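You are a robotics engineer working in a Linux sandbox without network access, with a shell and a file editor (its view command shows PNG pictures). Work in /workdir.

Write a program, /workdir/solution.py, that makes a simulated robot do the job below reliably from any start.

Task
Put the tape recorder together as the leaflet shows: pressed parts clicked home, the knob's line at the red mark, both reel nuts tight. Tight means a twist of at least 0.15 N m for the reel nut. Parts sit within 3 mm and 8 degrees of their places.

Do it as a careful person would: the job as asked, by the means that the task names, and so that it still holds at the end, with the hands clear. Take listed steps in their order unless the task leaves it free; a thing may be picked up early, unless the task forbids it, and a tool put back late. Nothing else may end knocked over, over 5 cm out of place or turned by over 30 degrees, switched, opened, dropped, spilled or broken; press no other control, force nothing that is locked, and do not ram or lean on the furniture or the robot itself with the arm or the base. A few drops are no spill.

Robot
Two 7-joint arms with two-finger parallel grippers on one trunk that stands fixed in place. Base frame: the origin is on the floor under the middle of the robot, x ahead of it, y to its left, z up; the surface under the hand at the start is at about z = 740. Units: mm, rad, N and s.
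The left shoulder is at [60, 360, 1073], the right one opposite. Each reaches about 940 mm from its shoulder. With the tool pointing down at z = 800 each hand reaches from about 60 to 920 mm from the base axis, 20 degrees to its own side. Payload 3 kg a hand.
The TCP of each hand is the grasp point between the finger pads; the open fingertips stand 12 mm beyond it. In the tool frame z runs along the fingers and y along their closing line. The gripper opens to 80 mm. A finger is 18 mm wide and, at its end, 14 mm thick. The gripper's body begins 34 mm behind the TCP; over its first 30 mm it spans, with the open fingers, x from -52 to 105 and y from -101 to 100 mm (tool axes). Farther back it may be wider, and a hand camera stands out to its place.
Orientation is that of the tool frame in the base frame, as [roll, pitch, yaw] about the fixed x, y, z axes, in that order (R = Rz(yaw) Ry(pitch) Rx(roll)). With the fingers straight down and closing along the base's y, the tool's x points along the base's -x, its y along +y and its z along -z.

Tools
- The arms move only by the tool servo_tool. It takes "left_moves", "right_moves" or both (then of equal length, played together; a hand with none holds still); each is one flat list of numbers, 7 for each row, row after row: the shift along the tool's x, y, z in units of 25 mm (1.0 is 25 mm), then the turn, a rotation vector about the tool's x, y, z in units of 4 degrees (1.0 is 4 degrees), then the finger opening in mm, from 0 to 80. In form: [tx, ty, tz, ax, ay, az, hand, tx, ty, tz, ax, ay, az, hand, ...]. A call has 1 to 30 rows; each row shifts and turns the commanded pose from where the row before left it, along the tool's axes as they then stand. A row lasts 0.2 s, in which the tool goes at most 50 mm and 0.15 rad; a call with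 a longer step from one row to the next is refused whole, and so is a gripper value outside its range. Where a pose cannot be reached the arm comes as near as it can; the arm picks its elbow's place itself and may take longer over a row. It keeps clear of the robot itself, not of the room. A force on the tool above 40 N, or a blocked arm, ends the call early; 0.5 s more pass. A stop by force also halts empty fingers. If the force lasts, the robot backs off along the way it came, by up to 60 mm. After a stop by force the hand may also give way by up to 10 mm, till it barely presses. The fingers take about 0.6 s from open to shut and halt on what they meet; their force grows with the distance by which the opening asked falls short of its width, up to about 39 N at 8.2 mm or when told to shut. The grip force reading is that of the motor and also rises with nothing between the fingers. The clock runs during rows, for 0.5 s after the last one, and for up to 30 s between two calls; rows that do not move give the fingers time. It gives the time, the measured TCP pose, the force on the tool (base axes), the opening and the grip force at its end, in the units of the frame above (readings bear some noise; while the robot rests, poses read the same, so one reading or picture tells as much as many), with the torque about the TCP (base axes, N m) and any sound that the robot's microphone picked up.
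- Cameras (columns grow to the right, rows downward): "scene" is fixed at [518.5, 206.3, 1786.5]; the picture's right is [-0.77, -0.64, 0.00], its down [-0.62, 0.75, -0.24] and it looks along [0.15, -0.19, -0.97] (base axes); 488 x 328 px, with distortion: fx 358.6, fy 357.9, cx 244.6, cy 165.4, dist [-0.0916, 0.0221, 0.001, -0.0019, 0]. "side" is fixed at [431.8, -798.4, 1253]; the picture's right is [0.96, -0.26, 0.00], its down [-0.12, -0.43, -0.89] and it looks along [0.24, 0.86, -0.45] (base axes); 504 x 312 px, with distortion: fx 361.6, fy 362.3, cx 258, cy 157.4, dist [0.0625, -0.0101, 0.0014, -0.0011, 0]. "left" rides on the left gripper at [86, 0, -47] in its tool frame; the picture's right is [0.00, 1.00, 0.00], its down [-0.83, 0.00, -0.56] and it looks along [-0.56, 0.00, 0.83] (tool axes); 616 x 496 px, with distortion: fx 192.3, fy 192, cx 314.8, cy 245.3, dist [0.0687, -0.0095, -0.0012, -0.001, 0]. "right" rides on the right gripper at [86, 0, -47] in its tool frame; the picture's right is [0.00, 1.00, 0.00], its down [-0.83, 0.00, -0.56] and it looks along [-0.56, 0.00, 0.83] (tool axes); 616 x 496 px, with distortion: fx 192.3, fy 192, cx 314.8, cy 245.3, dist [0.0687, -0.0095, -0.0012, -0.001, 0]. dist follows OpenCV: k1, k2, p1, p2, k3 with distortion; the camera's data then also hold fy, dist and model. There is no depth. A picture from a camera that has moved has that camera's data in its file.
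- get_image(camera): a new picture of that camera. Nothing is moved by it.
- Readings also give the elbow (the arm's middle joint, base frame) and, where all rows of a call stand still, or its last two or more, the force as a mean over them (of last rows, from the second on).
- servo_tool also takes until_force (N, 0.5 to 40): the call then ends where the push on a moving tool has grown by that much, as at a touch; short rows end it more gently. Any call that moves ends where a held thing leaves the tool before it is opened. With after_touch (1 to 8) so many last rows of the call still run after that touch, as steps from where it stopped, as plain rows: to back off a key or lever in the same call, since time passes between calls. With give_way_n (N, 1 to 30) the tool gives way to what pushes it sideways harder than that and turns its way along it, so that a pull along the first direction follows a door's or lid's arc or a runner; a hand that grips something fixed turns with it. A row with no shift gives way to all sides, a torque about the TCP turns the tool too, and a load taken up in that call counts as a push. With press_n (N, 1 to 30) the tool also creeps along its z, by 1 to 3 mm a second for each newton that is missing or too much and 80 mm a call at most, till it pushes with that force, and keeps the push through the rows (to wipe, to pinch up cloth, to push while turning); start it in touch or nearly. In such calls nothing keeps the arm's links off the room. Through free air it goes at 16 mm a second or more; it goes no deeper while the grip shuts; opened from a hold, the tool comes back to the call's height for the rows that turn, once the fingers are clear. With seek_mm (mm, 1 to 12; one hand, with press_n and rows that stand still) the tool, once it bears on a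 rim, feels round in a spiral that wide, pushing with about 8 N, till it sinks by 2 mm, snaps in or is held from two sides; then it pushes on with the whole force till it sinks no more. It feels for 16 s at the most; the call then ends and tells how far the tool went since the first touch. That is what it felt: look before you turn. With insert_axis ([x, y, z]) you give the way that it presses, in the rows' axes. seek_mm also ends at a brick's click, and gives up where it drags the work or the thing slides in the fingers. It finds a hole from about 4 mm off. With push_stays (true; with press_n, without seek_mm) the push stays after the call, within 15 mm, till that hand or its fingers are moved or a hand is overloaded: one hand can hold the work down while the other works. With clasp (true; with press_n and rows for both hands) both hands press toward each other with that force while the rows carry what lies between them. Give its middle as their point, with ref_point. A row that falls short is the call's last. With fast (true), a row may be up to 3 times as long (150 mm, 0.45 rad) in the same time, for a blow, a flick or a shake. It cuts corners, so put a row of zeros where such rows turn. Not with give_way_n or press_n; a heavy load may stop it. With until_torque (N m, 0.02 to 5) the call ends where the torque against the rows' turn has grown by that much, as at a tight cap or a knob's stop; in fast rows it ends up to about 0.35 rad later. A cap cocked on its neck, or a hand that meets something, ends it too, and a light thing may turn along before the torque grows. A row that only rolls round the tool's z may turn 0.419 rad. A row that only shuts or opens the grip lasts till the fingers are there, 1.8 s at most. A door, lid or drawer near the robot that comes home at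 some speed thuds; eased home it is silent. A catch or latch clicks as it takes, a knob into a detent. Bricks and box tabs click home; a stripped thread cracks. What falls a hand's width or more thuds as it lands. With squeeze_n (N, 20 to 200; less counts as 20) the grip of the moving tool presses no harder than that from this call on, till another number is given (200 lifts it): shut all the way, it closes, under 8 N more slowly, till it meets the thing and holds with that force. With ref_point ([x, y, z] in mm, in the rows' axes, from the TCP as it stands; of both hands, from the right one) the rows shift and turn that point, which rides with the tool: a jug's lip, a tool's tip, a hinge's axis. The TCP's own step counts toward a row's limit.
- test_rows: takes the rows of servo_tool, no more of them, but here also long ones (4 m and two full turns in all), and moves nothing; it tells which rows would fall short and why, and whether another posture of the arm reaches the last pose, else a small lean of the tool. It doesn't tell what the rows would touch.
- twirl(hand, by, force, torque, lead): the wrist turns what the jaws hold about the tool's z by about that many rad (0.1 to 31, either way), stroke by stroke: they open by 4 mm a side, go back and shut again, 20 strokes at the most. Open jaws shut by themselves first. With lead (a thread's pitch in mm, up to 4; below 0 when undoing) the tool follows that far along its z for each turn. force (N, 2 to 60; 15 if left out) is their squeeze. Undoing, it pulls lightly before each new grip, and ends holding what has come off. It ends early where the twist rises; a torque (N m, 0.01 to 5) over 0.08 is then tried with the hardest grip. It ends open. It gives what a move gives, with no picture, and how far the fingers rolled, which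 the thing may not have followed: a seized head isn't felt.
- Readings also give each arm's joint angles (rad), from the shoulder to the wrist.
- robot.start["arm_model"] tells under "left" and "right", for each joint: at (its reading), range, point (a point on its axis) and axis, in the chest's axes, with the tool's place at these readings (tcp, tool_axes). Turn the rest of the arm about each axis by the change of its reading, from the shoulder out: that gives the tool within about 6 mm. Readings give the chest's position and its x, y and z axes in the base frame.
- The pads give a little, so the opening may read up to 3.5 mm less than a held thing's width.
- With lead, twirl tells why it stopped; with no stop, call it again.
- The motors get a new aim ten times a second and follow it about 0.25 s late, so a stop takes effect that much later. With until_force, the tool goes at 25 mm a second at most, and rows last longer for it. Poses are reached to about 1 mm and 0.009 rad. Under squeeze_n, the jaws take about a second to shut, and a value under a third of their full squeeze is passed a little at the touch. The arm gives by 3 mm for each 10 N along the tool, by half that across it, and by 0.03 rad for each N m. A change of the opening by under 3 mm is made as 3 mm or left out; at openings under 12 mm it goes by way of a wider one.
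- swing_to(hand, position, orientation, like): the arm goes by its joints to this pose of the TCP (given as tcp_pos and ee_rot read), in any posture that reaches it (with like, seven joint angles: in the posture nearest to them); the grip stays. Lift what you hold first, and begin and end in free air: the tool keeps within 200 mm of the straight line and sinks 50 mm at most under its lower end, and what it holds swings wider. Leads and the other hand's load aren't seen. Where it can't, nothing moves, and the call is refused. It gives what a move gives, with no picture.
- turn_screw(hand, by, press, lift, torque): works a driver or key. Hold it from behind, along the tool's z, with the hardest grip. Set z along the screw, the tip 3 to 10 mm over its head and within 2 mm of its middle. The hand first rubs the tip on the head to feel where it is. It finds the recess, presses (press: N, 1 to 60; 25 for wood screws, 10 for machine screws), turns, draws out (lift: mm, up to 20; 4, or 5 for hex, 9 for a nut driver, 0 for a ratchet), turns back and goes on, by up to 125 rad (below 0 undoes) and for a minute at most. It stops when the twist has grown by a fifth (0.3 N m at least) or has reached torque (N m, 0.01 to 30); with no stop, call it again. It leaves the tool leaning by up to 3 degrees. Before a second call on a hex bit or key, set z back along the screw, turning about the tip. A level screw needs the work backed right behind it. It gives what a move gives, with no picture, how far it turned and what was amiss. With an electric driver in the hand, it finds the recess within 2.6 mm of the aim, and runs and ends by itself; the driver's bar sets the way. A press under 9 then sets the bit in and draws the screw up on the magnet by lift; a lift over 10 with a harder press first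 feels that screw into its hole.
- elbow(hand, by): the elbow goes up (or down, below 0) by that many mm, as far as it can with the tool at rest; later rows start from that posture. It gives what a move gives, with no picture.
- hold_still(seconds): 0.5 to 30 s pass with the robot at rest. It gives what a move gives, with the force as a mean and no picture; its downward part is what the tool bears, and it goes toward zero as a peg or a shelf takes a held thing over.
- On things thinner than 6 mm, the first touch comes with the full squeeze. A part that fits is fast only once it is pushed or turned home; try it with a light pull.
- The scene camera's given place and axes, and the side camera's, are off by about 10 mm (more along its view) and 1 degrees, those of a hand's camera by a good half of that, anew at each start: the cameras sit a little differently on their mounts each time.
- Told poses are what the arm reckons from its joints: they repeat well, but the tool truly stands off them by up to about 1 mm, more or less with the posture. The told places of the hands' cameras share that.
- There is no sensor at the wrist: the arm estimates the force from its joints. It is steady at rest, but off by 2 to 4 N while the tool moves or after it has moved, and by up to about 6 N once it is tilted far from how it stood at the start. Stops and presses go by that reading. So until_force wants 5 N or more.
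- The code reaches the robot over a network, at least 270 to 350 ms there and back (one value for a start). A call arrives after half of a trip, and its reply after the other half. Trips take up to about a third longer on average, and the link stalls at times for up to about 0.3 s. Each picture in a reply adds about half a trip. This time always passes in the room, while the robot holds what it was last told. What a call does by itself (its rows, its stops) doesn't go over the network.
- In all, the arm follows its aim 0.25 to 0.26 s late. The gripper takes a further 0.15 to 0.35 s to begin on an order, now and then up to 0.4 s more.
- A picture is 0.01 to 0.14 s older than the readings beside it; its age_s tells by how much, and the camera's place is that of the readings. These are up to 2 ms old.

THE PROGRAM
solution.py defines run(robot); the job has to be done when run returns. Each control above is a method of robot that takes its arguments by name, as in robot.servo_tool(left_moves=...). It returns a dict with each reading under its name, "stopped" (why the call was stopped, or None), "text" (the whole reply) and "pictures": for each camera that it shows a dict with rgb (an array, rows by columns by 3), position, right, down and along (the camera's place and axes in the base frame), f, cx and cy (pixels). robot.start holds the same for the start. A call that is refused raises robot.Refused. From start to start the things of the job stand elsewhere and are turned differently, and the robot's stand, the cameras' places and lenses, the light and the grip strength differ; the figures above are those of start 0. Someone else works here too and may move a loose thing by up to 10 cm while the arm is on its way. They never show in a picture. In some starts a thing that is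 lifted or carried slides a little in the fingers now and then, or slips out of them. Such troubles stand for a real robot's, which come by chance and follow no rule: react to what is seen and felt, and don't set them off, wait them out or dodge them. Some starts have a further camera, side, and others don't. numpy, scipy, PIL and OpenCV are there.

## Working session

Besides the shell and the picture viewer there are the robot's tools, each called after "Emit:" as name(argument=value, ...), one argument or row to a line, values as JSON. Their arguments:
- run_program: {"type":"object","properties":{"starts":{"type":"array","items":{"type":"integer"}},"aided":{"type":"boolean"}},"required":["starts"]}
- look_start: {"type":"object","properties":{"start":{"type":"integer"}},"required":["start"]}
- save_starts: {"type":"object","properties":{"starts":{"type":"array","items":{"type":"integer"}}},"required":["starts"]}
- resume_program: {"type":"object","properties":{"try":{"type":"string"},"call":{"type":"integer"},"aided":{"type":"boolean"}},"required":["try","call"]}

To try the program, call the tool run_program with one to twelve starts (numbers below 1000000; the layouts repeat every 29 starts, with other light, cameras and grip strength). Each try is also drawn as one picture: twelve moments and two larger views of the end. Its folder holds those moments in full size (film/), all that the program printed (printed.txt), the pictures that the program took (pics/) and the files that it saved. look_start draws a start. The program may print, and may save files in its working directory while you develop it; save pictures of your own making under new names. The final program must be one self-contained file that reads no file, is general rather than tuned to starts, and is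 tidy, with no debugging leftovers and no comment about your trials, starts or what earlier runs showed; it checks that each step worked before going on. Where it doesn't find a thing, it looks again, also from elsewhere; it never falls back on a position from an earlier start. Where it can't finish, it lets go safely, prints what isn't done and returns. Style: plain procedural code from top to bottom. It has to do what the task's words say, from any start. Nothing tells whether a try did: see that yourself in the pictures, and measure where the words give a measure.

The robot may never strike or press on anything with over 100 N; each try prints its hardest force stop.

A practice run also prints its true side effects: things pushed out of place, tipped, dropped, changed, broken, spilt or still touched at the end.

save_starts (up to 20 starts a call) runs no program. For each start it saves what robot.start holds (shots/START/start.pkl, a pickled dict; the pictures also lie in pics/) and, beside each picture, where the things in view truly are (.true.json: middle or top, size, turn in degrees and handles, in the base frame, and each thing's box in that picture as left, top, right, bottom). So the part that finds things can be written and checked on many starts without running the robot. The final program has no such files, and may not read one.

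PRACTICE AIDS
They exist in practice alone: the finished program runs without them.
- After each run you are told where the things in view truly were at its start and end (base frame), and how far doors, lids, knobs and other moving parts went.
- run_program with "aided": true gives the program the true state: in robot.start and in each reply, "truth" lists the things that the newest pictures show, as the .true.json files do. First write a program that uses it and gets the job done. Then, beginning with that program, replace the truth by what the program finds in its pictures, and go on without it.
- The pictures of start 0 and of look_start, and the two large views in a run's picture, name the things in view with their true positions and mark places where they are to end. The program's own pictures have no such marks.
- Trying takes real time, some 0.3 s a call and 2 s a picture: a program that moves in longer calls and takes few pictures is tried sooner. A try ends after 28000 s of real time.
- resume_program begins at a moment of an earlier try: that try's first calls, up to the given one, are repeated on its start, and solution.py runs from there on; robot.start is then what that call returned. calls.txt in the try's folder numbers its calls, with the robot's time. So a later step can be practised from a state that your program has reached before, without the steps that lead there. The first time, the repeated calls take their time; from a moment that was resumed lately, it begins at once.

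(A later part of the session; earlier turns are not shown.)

View /workdir/dev/m.png

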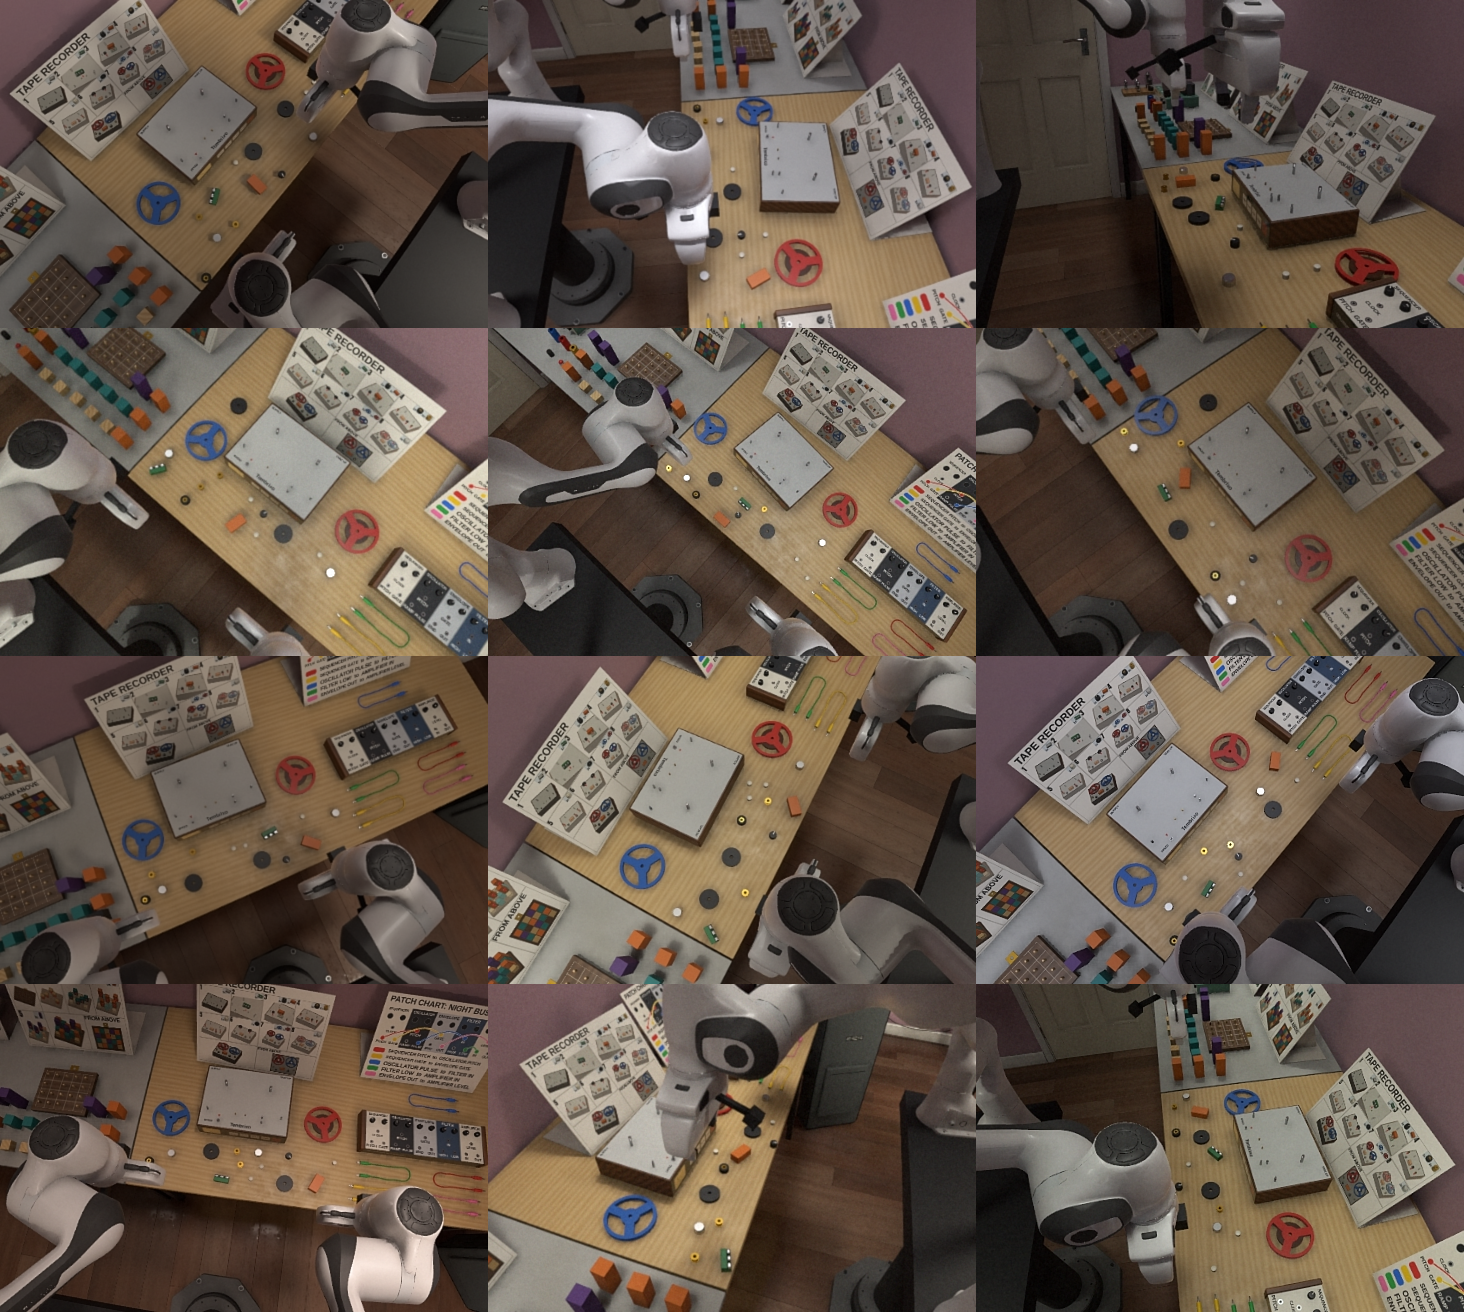

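View /workdir/dev/m2.png

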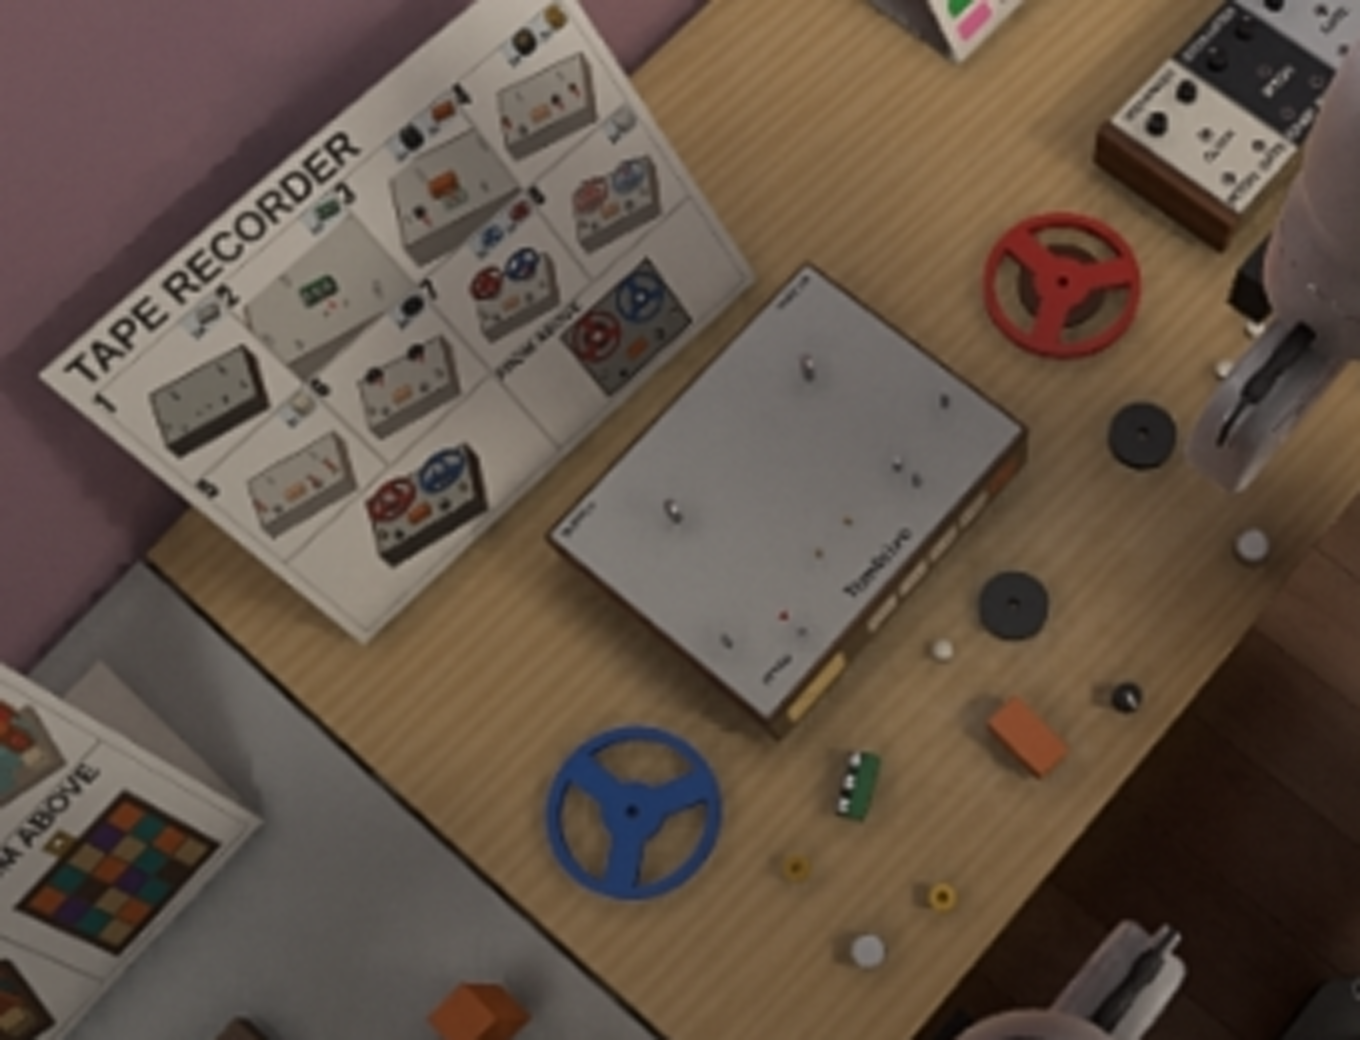

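```bash
cd /workdir; cat > dev/cam.py <<'E'
import numpy as np, cv2, json
def load(path):
    c=json.load(open(path.replace('.png','.json')))
    for k in ('position','right','down','along','dist'): c[k]=np.array(c[k],float)
    c['rgb']=cv2.imread(path)[:,:,::-1].copy()
    return c
def K(c): return np.array([[c['f'],0,c['cx']],[0,c['fy'],c['cy']],[0,0,1.]])
def Rc(c): return np.array([c['right'],c['down'],c['along']])
def rays(c,uv):
    uv=np.array(uv,float).reshape(-1,1,2)
    n=cv2.undistortPointsIter(uv,K(c),c['dist'],None,None,(3,50,1e-9)).reshape(-1,2)
    return np.c_[n,np.ones(len(n))]@Rc(c)
def on_z(c,uv,z):
    r=rays(c,uv); return c['position']+r*((z-c['position'][2])/r[:,2])[:,None]
def proj(c,P):
    P=np.array(P,float); q=(P-c['position'])@Rc(c).T
    x=q[...,0]/q[...,2]; y=q[...,1]/q[...,2]; r2=x*x+y*y
    k1,k2,p1,p2,k3=c['dist']; s=1+k1*r2+k2*r2**2+k3*r2**3
    return np.stack([c['f']*(x*s+2*p1*x*y+p2*(r2+2*x*x))+c['cx'],c['fy']*(y*s+p1*(r2+2*y*y)+2*p2*x*y)+c['cy']],-1)
def warp(c,o,ex,ey,w,h,interp=cv2.INTER_CUBIC):
    g=np.array(o)+np.arange(w)[None,:,None]*np.array(ex)+np.arange(h)[:,None,None]*np.array(ey)
    m=proj(c,g).astype(np.float32)
    return cv2.remap(c['rgb'],m[...,0],m[...,1],interp)
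def tri(cs,uvs):
    A=np.zeros((3,3));b=np.zeros(3)
    for c,uv in zip(cs,uvs):
        r=rays(c,uv)[0];r/=np.linalg.norm(r);M=np.eye(3)-np.outer(r,r);A+=M;b+=M@c['position']
    return np.linalg.solve(A,b)
E
cd dev; python3 -c "
from cam import *
a=load('../shots/0/pics/000_scene.png'); b=load('../shots/0/pics/000_side.png')
print(on_z(a,[[90,160],[189,69]],745))
print(tri([a,b],[[10,94],[390,56]]), tri([a,b],[[189,69],[425,200]]))
print(tri([a,b],[[168,128],[0,0]]))
"
```

```text
[[1059.30303876  290.80796014  745.        ]
 [1028.25159341 -130.33329126  745.        ]]
[1190.37931183  282.0810157  1012.74230367] [1048.27066592 -141.72584896  727.56639339]
[ 435.79024872   69.97126658 1295.90968523]
```

```bash
cd /workdir; cat > dev/base.py <<'E'
import numpy as np, cv2, time
from scipy.spatial.transform import Rotation as Rot

def rot(yaw=0., pitch=0.):
    """tool pointing down; yaw 0: camera on the robot's side. pitch>0 leans the fingers away from the camera"""
    return Rot.from_euler('z',yaw,degrees=True).as_matrix()@Rot.from_euler('y',-pitch,degrees=True).as_matrix()@np.diag([-1.,1,-1])
class S: pass
def pose(h):
    return np.array(S.r[h+'_tcp_pos'],float), Rot.from_euler('xyz',S.r[h+'_ee_rot']).as_matrix()
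def rows_to(p,R,way,step=45.,ang=0.14):
    rows=[]
    for p1,R1,g in way:
        p1=np.array(p1,float)
        rv=Rot.from_matrix(R.T@R1).as_rotvec()
        n=max(1,int(np.ceil(max(np.linalg.norm(p1-p)/step,np.linalg.norm(rv)/ang))))
        d=(p1-p)/n; dR=Rot.from_rotvec(rv/n).as_matrix()
        for i in range(n):
            rows.append(list(R.T@d/25)+list(np.degrees(rv/n)/4)+[g]); R=R@dR
        p=p1
    return rows
def show(tag,h):
    r=S.r
    print(tag,'t',r['time'],'p',r[h+'_tcp_pos'],'rot',r[h+'_ee_rot'],'F',r[h+'_force'],'T',r[h+'_ft_torque'],'w',r[h+'_grip_width'],r[h+'_grip_force'],'stop',r['stopped'],list(r.get('pictures',{})))
def go(h,way,step=45.,ang=0.14,**kw):
    p,R=pose(h)
    rows=rows_to(p,R,way,step,ang)
    for i in range(0,len(rows),30):
        S.r=S.robot.servo_tool(**{h+'_moves':[float(v) for r in rows[i:i+30] for v in r]},**kw)
    show('go %s %s'%(h,np.round(way[-1][0],1)),h)
def pic(c):
    return S.robot.get_image(camera=c)
E
cat dev/base.py > solution.py; cat >> solution.py <<'E'
def run(robot):
    S.robot=robot; S.r=robot.start
    go('left',[([800,200,1000],rot(0,20),80)])
    print(S.r['text'])
    r=pic('left'); print(r['text'], r.keys())
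    for y in (200,100):
        p,R=pose('left')
        rows=rows_to(p,R,[([1020,y,990],rot(0,45),80)])
        print(robot.test_rows(left_moves=[float(v) for r in rows for v in r])['text'])
        go('left',[([1020,y,990],rot(0,45),80)])
        pic('left')
        go('left',[([1020,y,930],rot(0,45),80)])
        pic('left')
        go('left',[([1020,y,990],rot(0,45),80)])
    go('left',[([700,350,1000],rot(0,0),80)])
    for y in (-60,30):
        go('right',[([1020,y,990],rot(0,45),80)])
        pic('right')
        go('right',[([1020,y,930],rot(0,45),80)])
        pic('right')
        go('right',[([1020,y,990],rot(0,45),80)])
    go('right',[([850,0,930],rot(0,0),80)])
    pic('right')
    go('right',[([850,0,900],rot(0,-15),80)])
    pic('right')
    print(S.r['text'])
E
```

```text
(no output)
```

Emit:
run_program(
  starts=[0],
  aided=true,
)

```text
start 0: the program ran to its end; ended at 30 s after 29 calls; force stops 0; side effects: none; picture: runs/003_start0/film.png
truly, at the start (base frame, mm): tape recorder middle [866.0, 5.0, 792.0], turned -90.0 degrees; reel platter middle [691.0, -43.0, 745.0], turned -36.0 degrees; full reel middle [833.0, -277.0, 746.0], turned -97.0 degrees; guide roller middle [685.0, 209.0, 747.0], turned 65.0 degrees; reel platter middle [703.0, -215.0, 745.0], turned -100.0 degrees; empty reel middle [804.0, 255.0, 746.0], turned -88.0 degrees; guide roller middle [591.0, 158.0, 747.0], turned -150.0 degrees; pinch roller middle [558.0, 324.0, 747.0], turned -41.0 degrees; reel nut middle [607.0, 220.0, 748.0], turned 66.0 degrees; reel nut middle [581.0, -195.0, 748.0], turned 108.0 degrees; roller cap middle [687.0, -301.0, 746.0], turned -9.0 degrees; roller cap middle [691.0, -346.0, 746.0], turned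 77.0 degrees; roller cap middle [710.0, 18.0, 746.0], turned 180.0 degrees; head block middle [691.0, 136.0, 749.0], turned 115.0 degrees; head cover middle [618.0, 30.0, 752.0], turned -6.0 degrees; speed knob middle [582.0, -42.0, 748.0], turned 68.0 degrees
truly, at the end (base frame, mm): tape recorder middle [866.0, 5.0, 792.0], turned -90.0 degrees; reel platter middle [691.0, -43.0, 745.0], turned -36.0 degrees; full reel middle [833.0, -277.0, 746.0], turned -97.0 degrees; guide roller middle [685.0, 209.0, 747.0], turned 65.0 degrees; reel platter middle [703.0, -215.0, 745.0], turned -100.0 degrees; empty reel middle [804.0, 255.0, 746.0], turned -88.0 degrees; guide roller middle [591.0, 158.0, 747.0], turned -150.0 degrees; pinch roller middle [558.0, 324.0, 747.0], turned -41.0 degrees; reel nut middle [607.0, 220.0, 748.0], turned 66.0 degrees; reel nut middle [581.0, -195.0, 748.0], turned 108.0 degrees; roller cap middle [687.0, -301.0, 746.0], turned -9.0 degrees; roller cap middle [691.0, -346.0, 746.0], turned 77.0 degrees; roller cap middle [710.0, 18.0, 746.0], turned 180.0 degrees; head block middle [691.0, 136.0, 749.0], turned 115.0 degrees; head cover middle [618.0, 30.0, 752.0], turned -6.0 degrees; speed knob middle [582.0, -42.0, 748.0], turned 68.0 degrees
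  100  930] t 11.7 p [961.5, 196.8, 989.4] rot [-3.142, 0.681, 3.134] F [1.8, -0.5, -1.5] T [-0.09, -0.29, 0.1] w 80.1 0.1 stop None []
go left [1020  100  990] t 13.3 p [961.2, 195.2, 990.1] rot [-3.142, 0.681, 3.134] F [2.7, 0.1, -1.2] T [0.02, -0.06, 0.05] w 80.1 0.0 stop None []
go left [ 700  350 1000] t 16.3 p [699.4, 348.9, 999.2] rot [3.138, 0.005, -3.138] F [1.7, -1.0, 1.5] T [0.19, -0.11, 0.07] w 80.1 0.1 stop None []
go right [1020  -60  990] t 19.0 p [919.4, -88.0, 1006.4] rot [-3.138, 0.597, -3.138] F [1.4, 2.7, 1.8] T [-0.18, 0.42, -0.21] w 80.1 0.1 stop None []
go right [1020  -60  930] t 20.6 p [920.1, -87.1, 1004.9] rot [3.141, 0.602, -3.14] F [-0.6, 3.1, 3.1] T [-0.22, 0.43, -0.05] w 80.1 0.1 stop None []
go right [1020  -60  990] t 22.3 p [920.8, -87.5, 1004.9] rot [3.136, 0.607, 3.14] F [-1.0, 2.9, 3.3] T [-0.24, 0.28, -0.05] w 80.1 0.0 stop None []
go right [1020   30  990] t 23.4 p [920.9, -86.1, 1005.5] rot [3.136, 0.609, 3.14] F [0.4, 0.9, 2.0] T [0.01, 0.29, -0.1] w 80.1 0.0 stop None []
go right [1020   30  930] t 24.9 p [921.3, -86.1, 1004.3] rot [3.136, 0.609, 3.14] F [-0.6, 1.5, 3.3] T [-0.05, 0.24, -0.06] w 80.1 0.0 stop None []
go right [1020   30  990] t 26.5 p [921.1, -84.7, 1004.0] rot [3.135, 0.611, 3.14] F [-0.2, 1.4, 3.1] T [-0.04, 0.37, -0.06] w 80.1 0.1 stop None []
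go right [850   0 930] t 27.8 p [918.8, -83.2, 1002.1] rot [3.135, 0.597, 3.14] F [1.3, 1.1, 3.0] T [-0.1, 0.33, 0.1] w 80.1 0.0 stop None []
go right [850   0 900] t 29.3 p [917.6, -82.9, 1001.0] rot [-3.141, 0.59, -3.14] F [-0.6, 1.8, 2.3] T [-0.08, 0.31, -0.03] w 80.1 0.1 stop None []
time: 29.3
left_tcp_pos: [699.2, 348.8, 998.8]
left_ee_rot: [3.138, 0.004, -3.138]
left_force: [-0.4, -0.2, 1.3]
left_ft_torque: [-0.05, -0.3, 0.08]
left_grip_width: 80.1
left_grip_force: 0.1
left_joint angles: [0.049, 0.339, -0.035, 1.803, 0.009, 0.997, 0.016]
left_elbow: [243.2, 353.9, 1344.0]
right_tcp_pos: [917.6, -82.9, 1001.0]
right_ee_rot: [-3.141, 0.59, -3.14]
right_force: [-0.6, 1.8, 2.3]
right_ft_torque: [-0.08, 0.31, -0.03]
right_grip_width: 80.1
right_grip_force: 0.1
right_joint angles: [0.389, 1.222, -0.162, 0.506, -0.068, 0.864, 0.403]
right_elbow: [366.0, -248.9, 1105.0]
right hand out of reach, approached as far as the arm can: row 1 (row 1: the arm is stretched; short by 20.0 mm and 0.122 rad)
right joints allow a turn about the tool's z of: [1.745, -4.189]
chest position: [0.1, -0.0, 1072.9]
chest axes: [[1.0, 0.0, 0.0], [0.0, 1.0, 0.0], [0.0, 0.0, 1.0]]
```

```bash
cd /workdir/runs/003_start0; cat printed.txt | cut -c1-400 | head -70; ls . pics film; cat calls.txt | cut -c1-200
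```

```text
go left [ 800  200 1000] t 2.3 p [800.3, 200.1, 1000.9] rot [-3.14, 0.346, -3.138] F [-0.6, -1.0, 0.5] T [0.07, -0.1, 0.08] w 80.1 0.1 stop None []
time: 2.3
left_tcp_pos: [800.3, 200.1, 1000.9]
left_ee_rot: [-3.14, 0.346, -3.138]
left_force: [-0.6, -1.0, 0.5]
left_ft_torque: [0.07, -0.1, 0.08]
left_grip_width: 80.1
left_grip_force: 0.1
left_joint angles: [0.145, 0.555, 0.093, 1.571, -0.19, 0.688, 0.346]
left_elbow: [293.3, 317.9, 1297.9]
right_tcp_pos: [599.5, -173.3, 1060.1]
right_ee_rot: [3.142, 0.002, -3.142]
right_force: [1.4, -0.2, 0.6]
right_ft_torque: [0.0, 0.14, 0.02]
right_grip_width: 80.1
right_grip_force: 0.0
right_joint angles: [0.25, 0.08, 0.086, 1.998, -0.007, 1.063, 0.339]
right_elbow: [162.1, -327.1, 1380.9]
left joints allow a turn about the tool's z of: [4.363, -2.269]
chest position: [-0.1, -0.0, 1072.9]
chest axes: [[1.0, 0.0, 0.0002], [0.0, 1.0, 0.0], [-0.0002, 0.0, 1.0]]
taken dict_keys(['stopped', 'text', 'taken', 'truth', 'pictures'])
left hand would fall short: row 4, 5 (row 4: the arm is stretched; short by 15.0 mm and 0.035 rad; no clear posture reaches the last pose from here)
go left [1020  200  990] t 5.3 p [960.9, 199.9, 992.4] rot [-3.141, 0.672, -3.138] F [0.9, -0.3, -0.5] T [-0.05, -0.1, 0.08] w 80.1 0.1 stop None []
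go left [1020  200  930] t 6.9 p [961.1, 199.9, 991.0] rot [-3.141, 0.672, 3.137] F [1.0, -0.2, 0.0] T [-0.07, -0.29, 0.12] w 80.1 0.0 stop None []
go left [1020  200  990] t 8.4 p [961.6, 200.7, 991.1] rot [3.141, 0.675, 3.136] F [0.9, 0.1, -0.2] T [-0.15, -0.3, 0.09] w 80.1 0.0 stop None []
left hand would fall short: row 1, 2, 3 (row 1: the arm is stretched; short by 37.0 mm and 0.035 rad; no clear posture reaches the last pose from here)
go left [1020  100  990] t 9.9 p [961.3, 198.4, 991.3] rot [3.141, 0.675, 3.136] F [1.9, 0.3, -0.4] T [-0.14, -0.05, -0.02] w 80.1 0.1 stop None []
go left [1020  100  930] t 11.7 p [961.5, 196.8, 989.4] rot [-3.142, 0.681, 3.134] F [1.8, -0.5, -1.5] T [-0.09, -0.29, 0.1] w 80.1 0.1 stop None []
go left [1020  100  990] t 13.3 p [961.2, 195.2, 990.1] rot [-3.142, 0.681, 3.134] F [2.7, 0.1, -1.2] T [0.02, -0.06, 0.05] w 80.1 0.0 stop None []
go left [ 700  350 1000] t 16.3 p [699.4, 348.9, 999.2] rot [3.138, 0.005, -3.138] F [1.7, -1.0, 1.5] T [0.19, -0.11, 0.07] w 80.1 0.1 stop None []
go right [1020  -60  990] t 19.0 p [919.4, -88.0, 1006.4] rot [-3.138, 0.597, -3.138] F [1.4, 2.7, 1.8] T [-0.18, 0.42, -0.21] w 80.1 0.1 stop None []
go right [1020  -60  930] t 20.6 p [920.1, -87.1, 1004.9] rot [3.141, 0.602, -3.14] F [-0.6, 3.1, 3.1] T [-0.22, 0.43, -0.05] w 80.1 0.1 stop None []
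go right [1020  -60  990] t 22.3 p [920.8, -87.5, 1004.9] rot [3.136, 0.607, 3.14] F [-1.0, 2.9, 3.3] T [-0.24, 0.28, -0.05] w 80.1 0.0 stop None []
go right [1020   30  990] t 23.4 p [920.9, -86.1, 1005.5] rot [3.136, 0.609, 3.14] F [0.4, 0.9, 2.0] T [0.01, 0.29, -0.1] w 80.1 0.0 stop None []
go right [1020   30  930] t 24.9 p [921.3, -86.1, 1004.3] rot [3.136, 0.609, 3.14] F [-0.6, 1.5, 3.3] T [-0.05, 0.24, -0.06] w 80.1 0.0 stop None []
go right [1020   30  990] t 26.5 p [921.1, -84.7, 1004.0] rot [3.135, 0.611, 3.14] F [-0.2, 1.4, 3.1] T [-0.04, 0.37, -0.06] w 80.1 0.1 stop None []
go right [850   0 930] t 27.8 p [918.8, -83.2, 1002.1] rot [3.135, 0.597, 3.14] F [1.3, 1.1, 3.0] T [-0.1, 0.33, 0.1] w 80.1 0.0 stop None []
go right [850   0 900] t 29.3 p [917.6, -82.9, 1001.0] rot [-3.141, 0.59, -3.14] F [-0.6, 1.8, 2.3] T [-0.08, 0.31, -0.03] w 80.1 0.1 stop None []
time: 29.3
left_tcp_pos: [699.2, 348.8, 998.8]
left_ee_rot: [3.138, 0.004, -3.138]
left_force: [-0.4, -0.2, 1.3]
left_ft_torque: [-0.05, -0.3, 0.08]
left_grip_width: 80.1
left_grip_force: 0.1
left_joint angles: [0.049, 0.339, -0.035, 1.803, 0.009, 0.997, 0.016]
left_elbow: [243.2, 353.9, 1344.0]
right_tcp_pos: [917.6, -82.9, 1001.0]
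right_ee_rot: [-3.141, 0.59, -3.14]
right_force: [-0.6, 1.8, 2.3]
right_ft_torque: [-0.08, 0.31, -0.03]
right_grip_width: 80.1
right_grip_force: 0.1
right_joint angles: [0.389, 1.222, -0.162, 0.506, -0.068, 0.864, 0.403]
right_elbow: [366.0, -248.9, 1105.0]
right hand out of reach, approached as far as the arm can: row 1 (row 1: the arm is stretched; short by 20.0 mm and 0.122 rad)
right joints allow a turn about the tool's z of: [1.745, -4.189]
chest position: [0.1, -0.0, 1072.9]
chest axes: [[1.0, 0.0, 0.0], [0.0, 1.0, 0.0], [0.0, 0.0, 1.0]]
.:
calls.txt
film
film.png
pics
printed.txt
solution.py

film:
00_0s.png
01_5s.png
02_5s.png
03_10s.png
04_10s.png
05_16s.png
06_16s.png
07_22s.png
08_22s.png
09_28s.png
10_28s.png
11_30s.png

pics:
000_left.json
000_left.png
000_right.json
000_right.png
000_scene.json
000_scene.png
000_side.json
000_side.png
002_left.json
002_left.png
006_left.json
006_left.png
008_left.json
008_left.png
012_left.json
012_left.png
015_left.json
015_left.png
020_right.json
020_right.png
022_right.json
022_right.png
026_right.json
026_right.png
028_right.json
028_right.png
032_right.json
032_right.png
034_right.json
034_right.png
1 2.3 s servo_tool
2 2.7 s get_image
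3 3.3 s test_rows
4 5.3 s servo_tool
5 5.7 s get_image
6 6.9 s servo_tool
7 7.2 s get_image
8 8.4 s servo_tool
9 8.8 s test_rows
10 9.9 s servo_tool
11 10.3 s get_image
12 11.7 s servo_tool
13 12.1 s get_image
14 13.3 s servo_tool
15 16.3 s servo_tool
16 19.0 s servo_tool
17 19.4 s get_image
18 20.6 s servo_tool
19 21.0 s get_image
20 22.3 s servo_tool
21 23.4 s servo_tool
22 23.7 s get_image
23 24.9 s servo_tool
24 25.3 s get_image
25 26.5 s servo_tool
26 27.8 s servo_tool
27 28.1 s get_image
28 29.3 s servo_tool
29 29.6 s get_image
```

View /workdir/runs/003_start0/film.png

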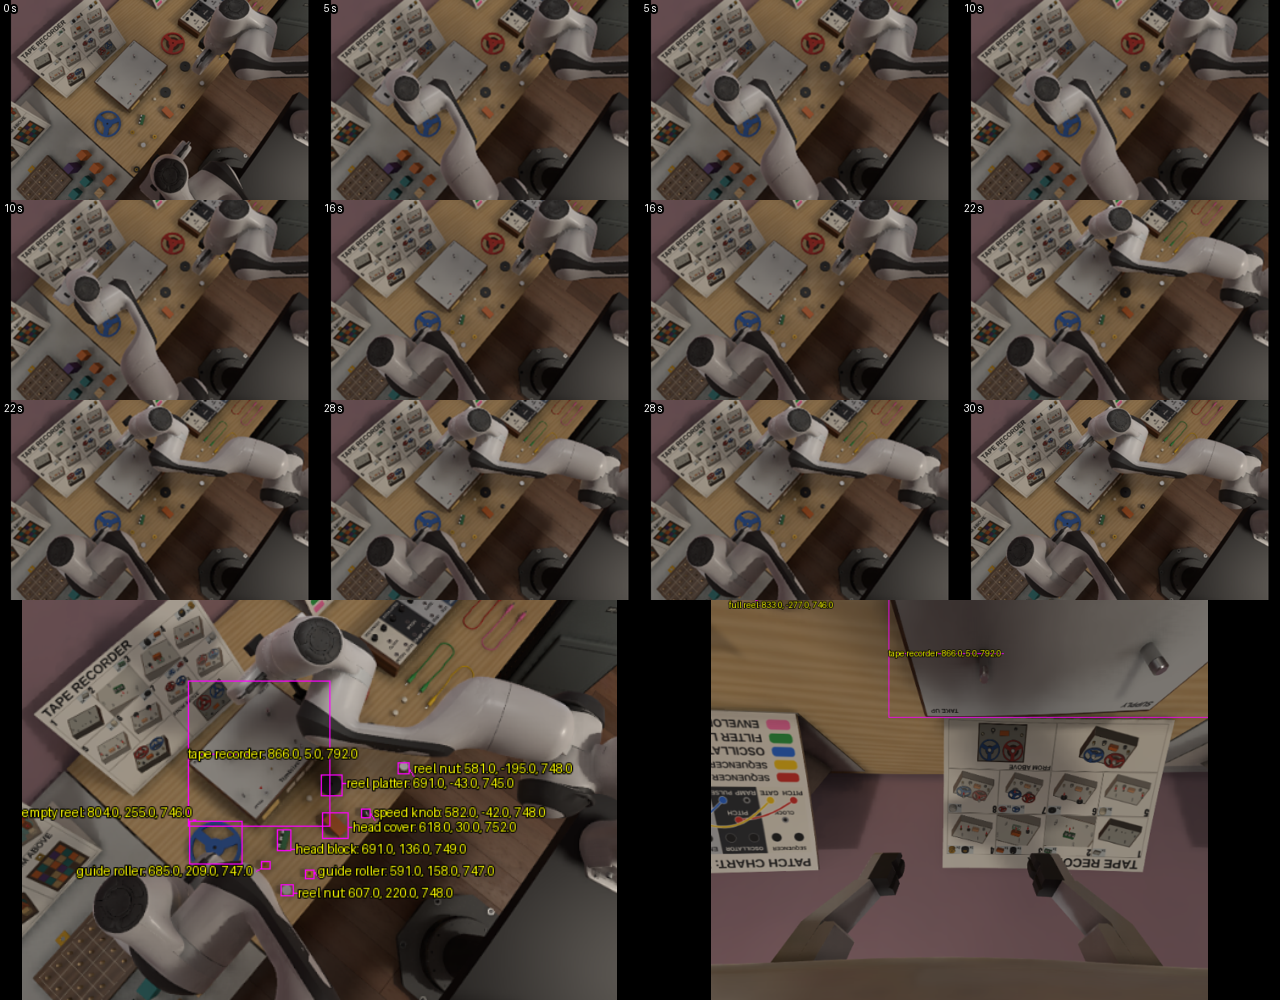

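```bash
cd /workdir/dev; python3 -c "
from cam import *
ims=[]
for f in ['006_left','020_right']:
    c=load('../runs/003_start0/pics/%s.png'%f)
    i=c['rgb'][::-1,::-1,::-1]
    ims.append(cv2.resize(i[120:400],None,fx=2.5,fy=2.5,interpolation=cv2.INTER_CUBIC))
cv2.imwrite('m.png',np.vstack(ims))
"
```

```text
(no output)
```

View /workdir/dev/m.png

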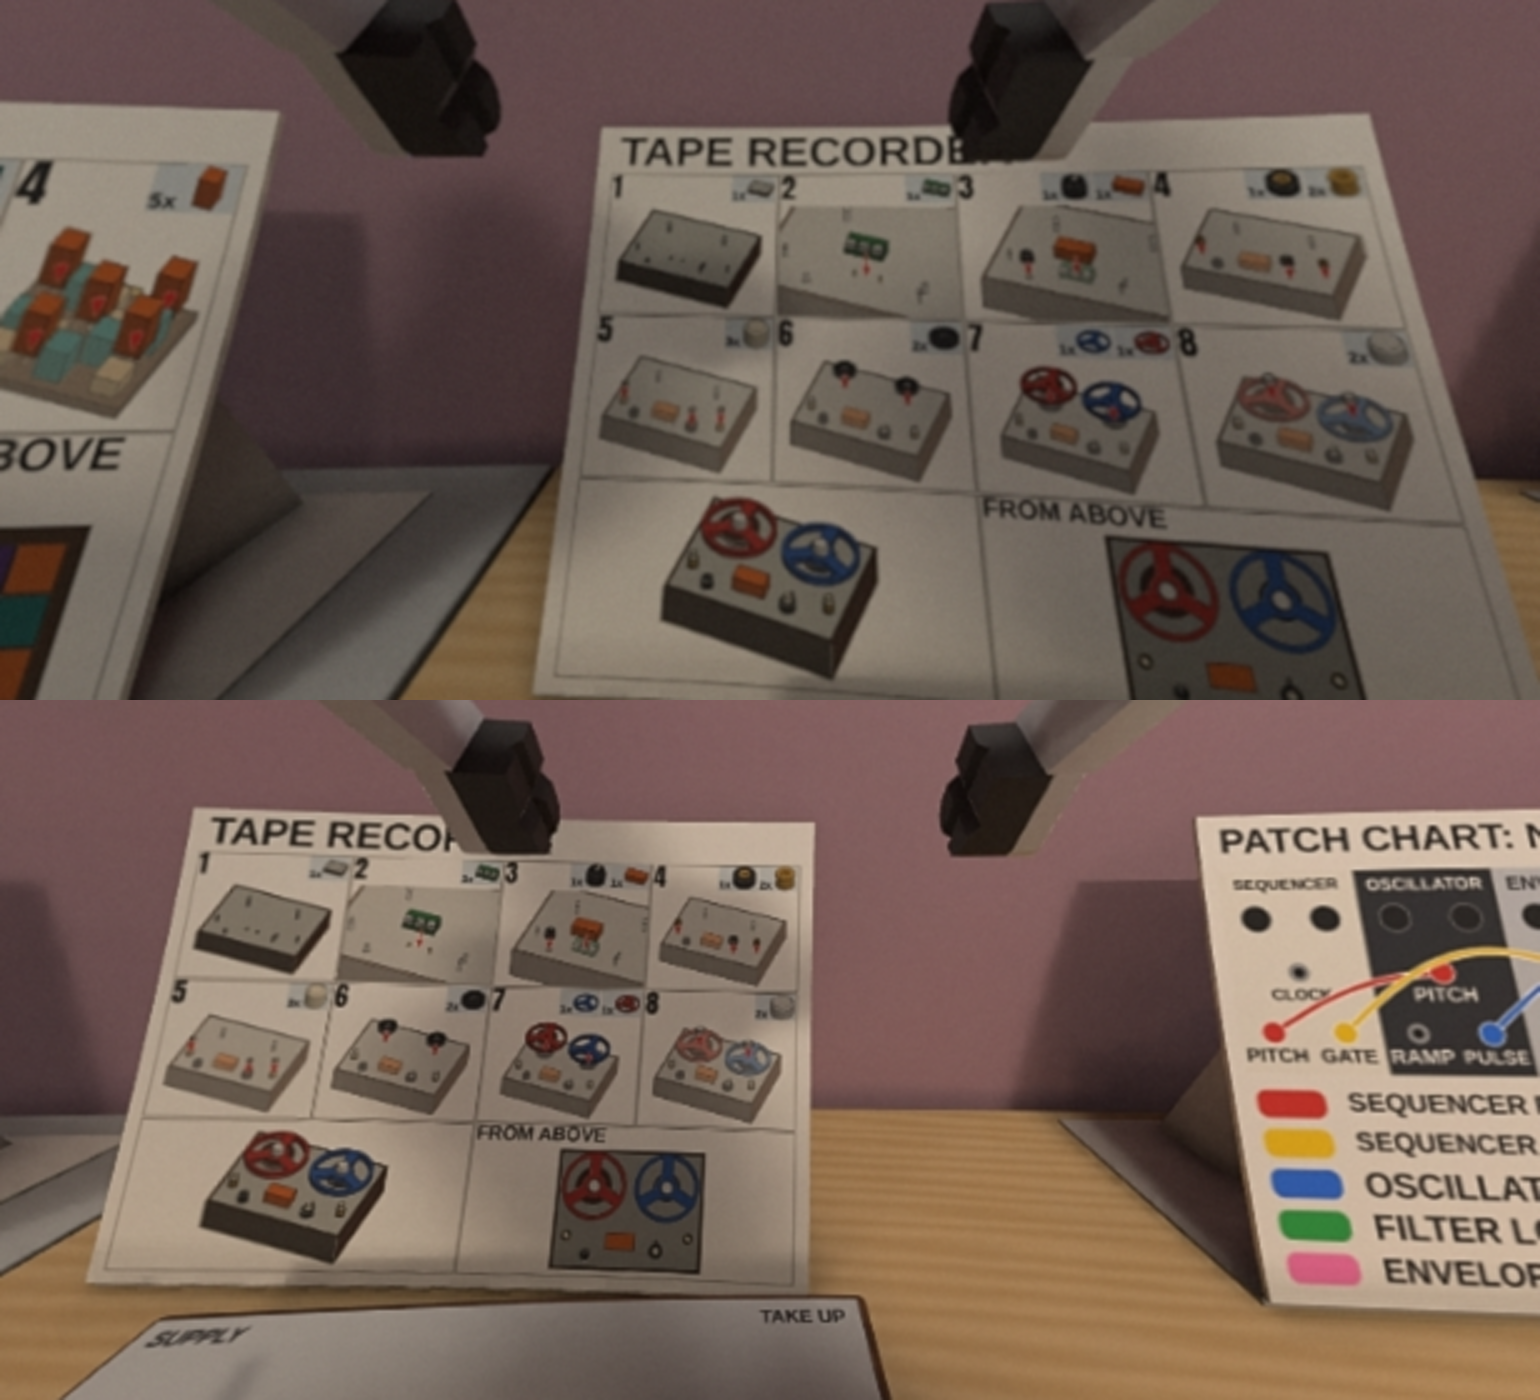

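```bash
cd /workdir; cat dev/base.py > solution.py; cat >> solution.py <<'E'
def run(robot):
    S.robot=robot; S.r=robot.start
    L='left';Rr='right'
    def look(h,p,R,g=80):
        go(h,[(p,R,g)]); pic(h)
    go(Rr,[([600,-330,950],rot(0),80)])
    go(L,[([600,200,900],rot(0),80)])
    look(L,[600,190,785],rot(0))
    look(L,[690,170,785],rot(0))
    look(L,[690,136,785],rot(25))
    look(L,[690,136,790],rot(-60))
    go(L,[([690,136,850],rot(-60),80)])
    look(L,[690,136,850],rot(-155))
    go(L,[([690,136,850],rot(0),80)])
    look(L,[570,320,785],rot(0))
    look(L,[620,30,790],rot(0))
    go(L,[([620,30,870],rot(0),80)])
    look(L,[780,110,860],rot(0))
    look(L,[810,90,850],rot(0,20))
    look(L,[810,0,850],rot(0,25))
    look(L,[890,75,880],rot(0,30))
    look(L,[830,255,880],rot(0,0))
    look(L,[790,255,790],rot(0,0))
    go(L,[([790,255,900],rot(0),80),([600,400,950],rot(0),80)])
    look(Rr,[582,-42,785],rot(0))
    look(Rr,[582,-195,785],rot(0))
    look(Rr,[690,-215,780],rot(0))
    look(Rr,[690,-320,780],rot(0))
    look(Rr,[800,-277,785],rot(0))
    go(Rr,[([780,-277,880],rot(0),80)])
    look(Rr,[810,-90,850],rot(0,20))
    look(Rr,[890,-65,880],rot(0,30))
    look(Rr,[760,-40,1000],rot(0,-10))
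E
```

```text
(no output)
```

Emit:
run_program(
  starts=[0],
)

```text
start 0: the program ran to its end; ended at 68 s after 49 calls; force stops 0; side effects: none; picture: runs/004_start0/film.png
truly, at the start (base frame, mm): tape recorder middle [866.0, 5.0, 792.0], turned -90.0 degrees; reel platter middle [691.0, -43.0, 745.0], turned -36.0 degrees; full reel middle [833.0, -277.0, 746.0], turned -97.0 degrees; guide roller middle [685.0, 209.0, 747.0], turned 65.0 degrees; reel platter middle [703.0, -215.0, 745.0], turned -100.0 degrees; empty reel middle [804.0, 255.0, 746.0], turned -88.0 degrees; guide roller middle [591.0, 158.0, 747.0], turned -150.0 degrees; pinch roller middle [558.0, 324.0, 747.0], turned -41.0 degrees; reel nut middle [607.0, 220.0, 748.0], turned 66.0 degrees; reel nut middle [581.0, -195.0, 748.0], turned 108.0 degrees; roller cap middle [687.0, -301.0, 746.0], turned -9.0 degrees; roller cap middle [691.0, -346.0, 746.0], turned 77.0 degrees; roller cap middle [710.0, 18.0, 746.0], turned 180.0 degrees; head block middle [691.0, 136.0, 749.0], turned 115.0 degrees; head cover middle [618.0, 30.0, 752.0], turned -6.0 degrees; speed knob middle [582.0, -42.0, 748.0], turned 68.0 degrees
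truly, at the end (base frame, mm): tape recorder middle [866.0, 5.0, 792.0], turned -90.0 degrees; reel platter middle [691.0, -43.0, 745.0], turned -36.0 degrees; full reel middle [833.0, -277.0, 746.0], turned -97.0 degrees; guide roller middle [685.0, 209.0, 747.0], turned 65.0 degrees; reel platter middle [703.0, -215.0, 745.0], turned -100.0 degrees; empty reel middle [804.0, 255.0, 746.0], turned -88.0 degrees; guide roller middle [591.0, 158.0, 747.0], turned -150.0 degrees; pinch roller middle [558.0, 324.0, 747.0], turned -41.0 degrees; reel nut middle [607.0, 220.0, 748.0], turned 66.0 degrees; reel nut middle [581.0, -195.0, 748.0], turned 108.0 degrees; roller cap middle [687.0, -301.0, 746.0], turned -9.0 degrees; roller cap middle [691.0, -346.0, 746.0], turned 77.0 degrees; roller cap middle [710.0, 18.0, 746.0], turned 180.0 degrees; head block middle [691.0, 136.0, 749.0], turned 115.0 degrees; head cover middle [618.0, 30.0, 752.0], turned -6.0 degrees; speed knob middle [582.0, -42.0, 748.0], turned 68.0 degrees
p None []
go left [620  30 870] t 30.2 p [620.3, 30.4, 870.1] rot [-3.134, 0.005, -3.142] F [0.1, -0.6, -0.2] T [0.01, -0.22, -0.08] w 80.1 0.1 stop None []
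go left [780 110 860] t 32.0 p [779.1, 110.3, 860.4] rot [3.142, -0.001, -3.138] F [2.0, 1.1, 1.2] T [-0.04, -0.05, 0.0] w 80.1 0.0 stop None []
go left [810  90 850] t 34.0 p [810.6, 89.7, 850.0] rot [3.14, 0.344, -3.14] F [-0.4, -0.5, 0.6] T [0.14, -0.15, 0.16] w 80.1 0.0 stop None []
go left [810   0 850] t 35.9 p [810.1, 1.4, 849.4] rot [3.14, 0.435, 3.141] F [1.0, -0.9, -0.2] T [0.08, -0.04, -0.02] w 80.1 0.1 stop None []
go left [890  75 880] t 37.8 p [889.5, 73.4, 880.3] rot [-3.14, 0.524, 3.14] F [1.3, -0.9, -1.0] T [-0.05, -0.26, 0.12] w 80.1 0.1 stop None []
go left [830 255 880] t 40.4 p [830.3, 255.4, 880.3] rot [3.138, 0.007, 3.14] F [-0.1, -1.2, -0.2] T [-0.12, -0.4, 0.07] w 80.1 0.0 stop None []
go left [790 255 790] t 42.5 p [789.7, 254.3, 790.6] rot [-3.141, 0.002, 3.14] F [1.1, 0.2, 2.0] T [-0.03, -0.05, -0.07] w 80.1 0.0 stop None []
go left [600 400 950] t 45.6 p [598.7, 399.7, 950.0] rot [-3.14, -0.002, -3.135] F [0.5, -0.3, 1.3] T [-0.01, -0.09, 0.0] w 80.1 0.2 stop None []
go right [582 -42 785] t 48.1 p [582.1, -41.2, 785.6] rot [-3.138, 0.0, 3.14] F [0.3, -1.4, 1.0] T [0.01, 0.14, 0.01] w 80.1 0.1 stop None []
go right [ 582 -195  785] t 50.4 p [581.8, -195.4, 784.1] rot [3.138, 0.002, -3.14] F [0.6, -0.2, 0.3] T [0.05, 0.27, 0.01] w 80.1 0.0 stop None []
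go right [ 690 -215  780] t 52.6 p [690.3, -215.6, 779.1] rot [-3.138, -0.002, 3.141] F [0.9, -0.6, 1.3] T [-0.05, 0.24, 0.06] w 80.1 0.0 stop None []
go right [ 690 -320  780] t 55.3 p [690.1, -318.1, 779.9] rot [-3.141, 0.0, -3.141] F [-1.7, -0.2, 1.4] T [0.03, -0.11, 0.06] w 80.1 0.2 stop None []
go right [ 800 -277  785] t 57.3 p [799.5, -277.1, 785.8] rot [3.138, -0.002, 3.142] F [-1.5, 0.3, 0.0] T [-0.08, -0.16, 0.01] w 80.1 0.1 stop None []
go right [ 780 -277  880] t 59.3 p [780.3, -276.6, 879.0] rot [-3.141, 0.002, -3.141] F [-0.7, -0.4, 0.7] T [-0.13, 0.1, 0.03] w 80.1 0.0 stop None []
go right [810 -90 850] t 61.9 p [810.3, -93.0, 851.1] rot [3.138, 0.345, 3.142] F [-1.4, 0.8, 0.7] T [-0.12, 0.1, 0.03] w 80.1 0.1 stop None []
go right [890 -65 880] t 63.9 p [889.8, -64.4, 879.6] rot [-3.134, 0.525, -3.14] F [0.5, 0.8, 1.6] T [-0.09, 0.3, 0.04] w 80.1 0.1 stop None []
go right [ 760  -40 1000] t 67.1 p [775.0, -44.3, 984.6] rot [3.138, -0.078, 3.138] F [-1.1, -0.5, 0.2] T [0.01, -0.01, -0.07] w 80.1 0.2 stop None []
```

```bash
cd /workdir/dev; ls ../runs/004_start0/pics/*.png | xargs -n1 basename | tr '\n' ' '; cat > mont.py <<'E'
import sys,cv2,numpy as np,glob
# mont.py dir cols scale x0 y0 x1 y1 names...
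d=sys.argv[1]; cols=int(sys.argv[2]); s=float(sys.argv[3]); x0,y0,x1,y1=map(int,sys.argv[4:8])
fs=[]
for n in sys.argv[8:]: fs+=sorted(glob.glob(f'{d}/{n}.png'))
ims=[]
for f in fs:
    i=cv2.imread(f); c=np.zeros((max(y1,i.shape[0]),max(x1,i.shape[1]),3),np.uint8); c[:i.shape[0],:i.shape[1]]=i
    i=cv2.resize(c[y0:y1,x0:x1],None,fx=s,fy=s,interpolation=cv2.INTER_CUBIC if s>1 else cv2.INTER_AREA)
    cv2.putText(i,f.split('/')[-1][:-4],(3,14),0,0.5,(0,255,255),1); ims.append(i)
while len(ims)%cols: ims.append(ims[0]*0)
cv2.imwrite('/workdir/dev/m.png',np.vstack([np.hstack(ims[i:i+cols]) for i in range(0,len(ims),cols)]))
E
python3 mont.py ../runs/004_start0/pics 3 0.85 0 0 616 400 '00[1-9]*' '01*' '02*'
```

```text
000_left.png 000_right.png 000_scene.png 000_side.png 005_left.png 007_left.png 009_left.png 012_left.png 016_left.png 020_left.png 022_left.png 026_left.png 029_left.png 031_left.png 033_left.png 036_left.png 038_left.png 042_right.png 044_right.png 047_right.png 049_right.png 052_right.png 055_right.png 058_right.png 060_right.png 
```

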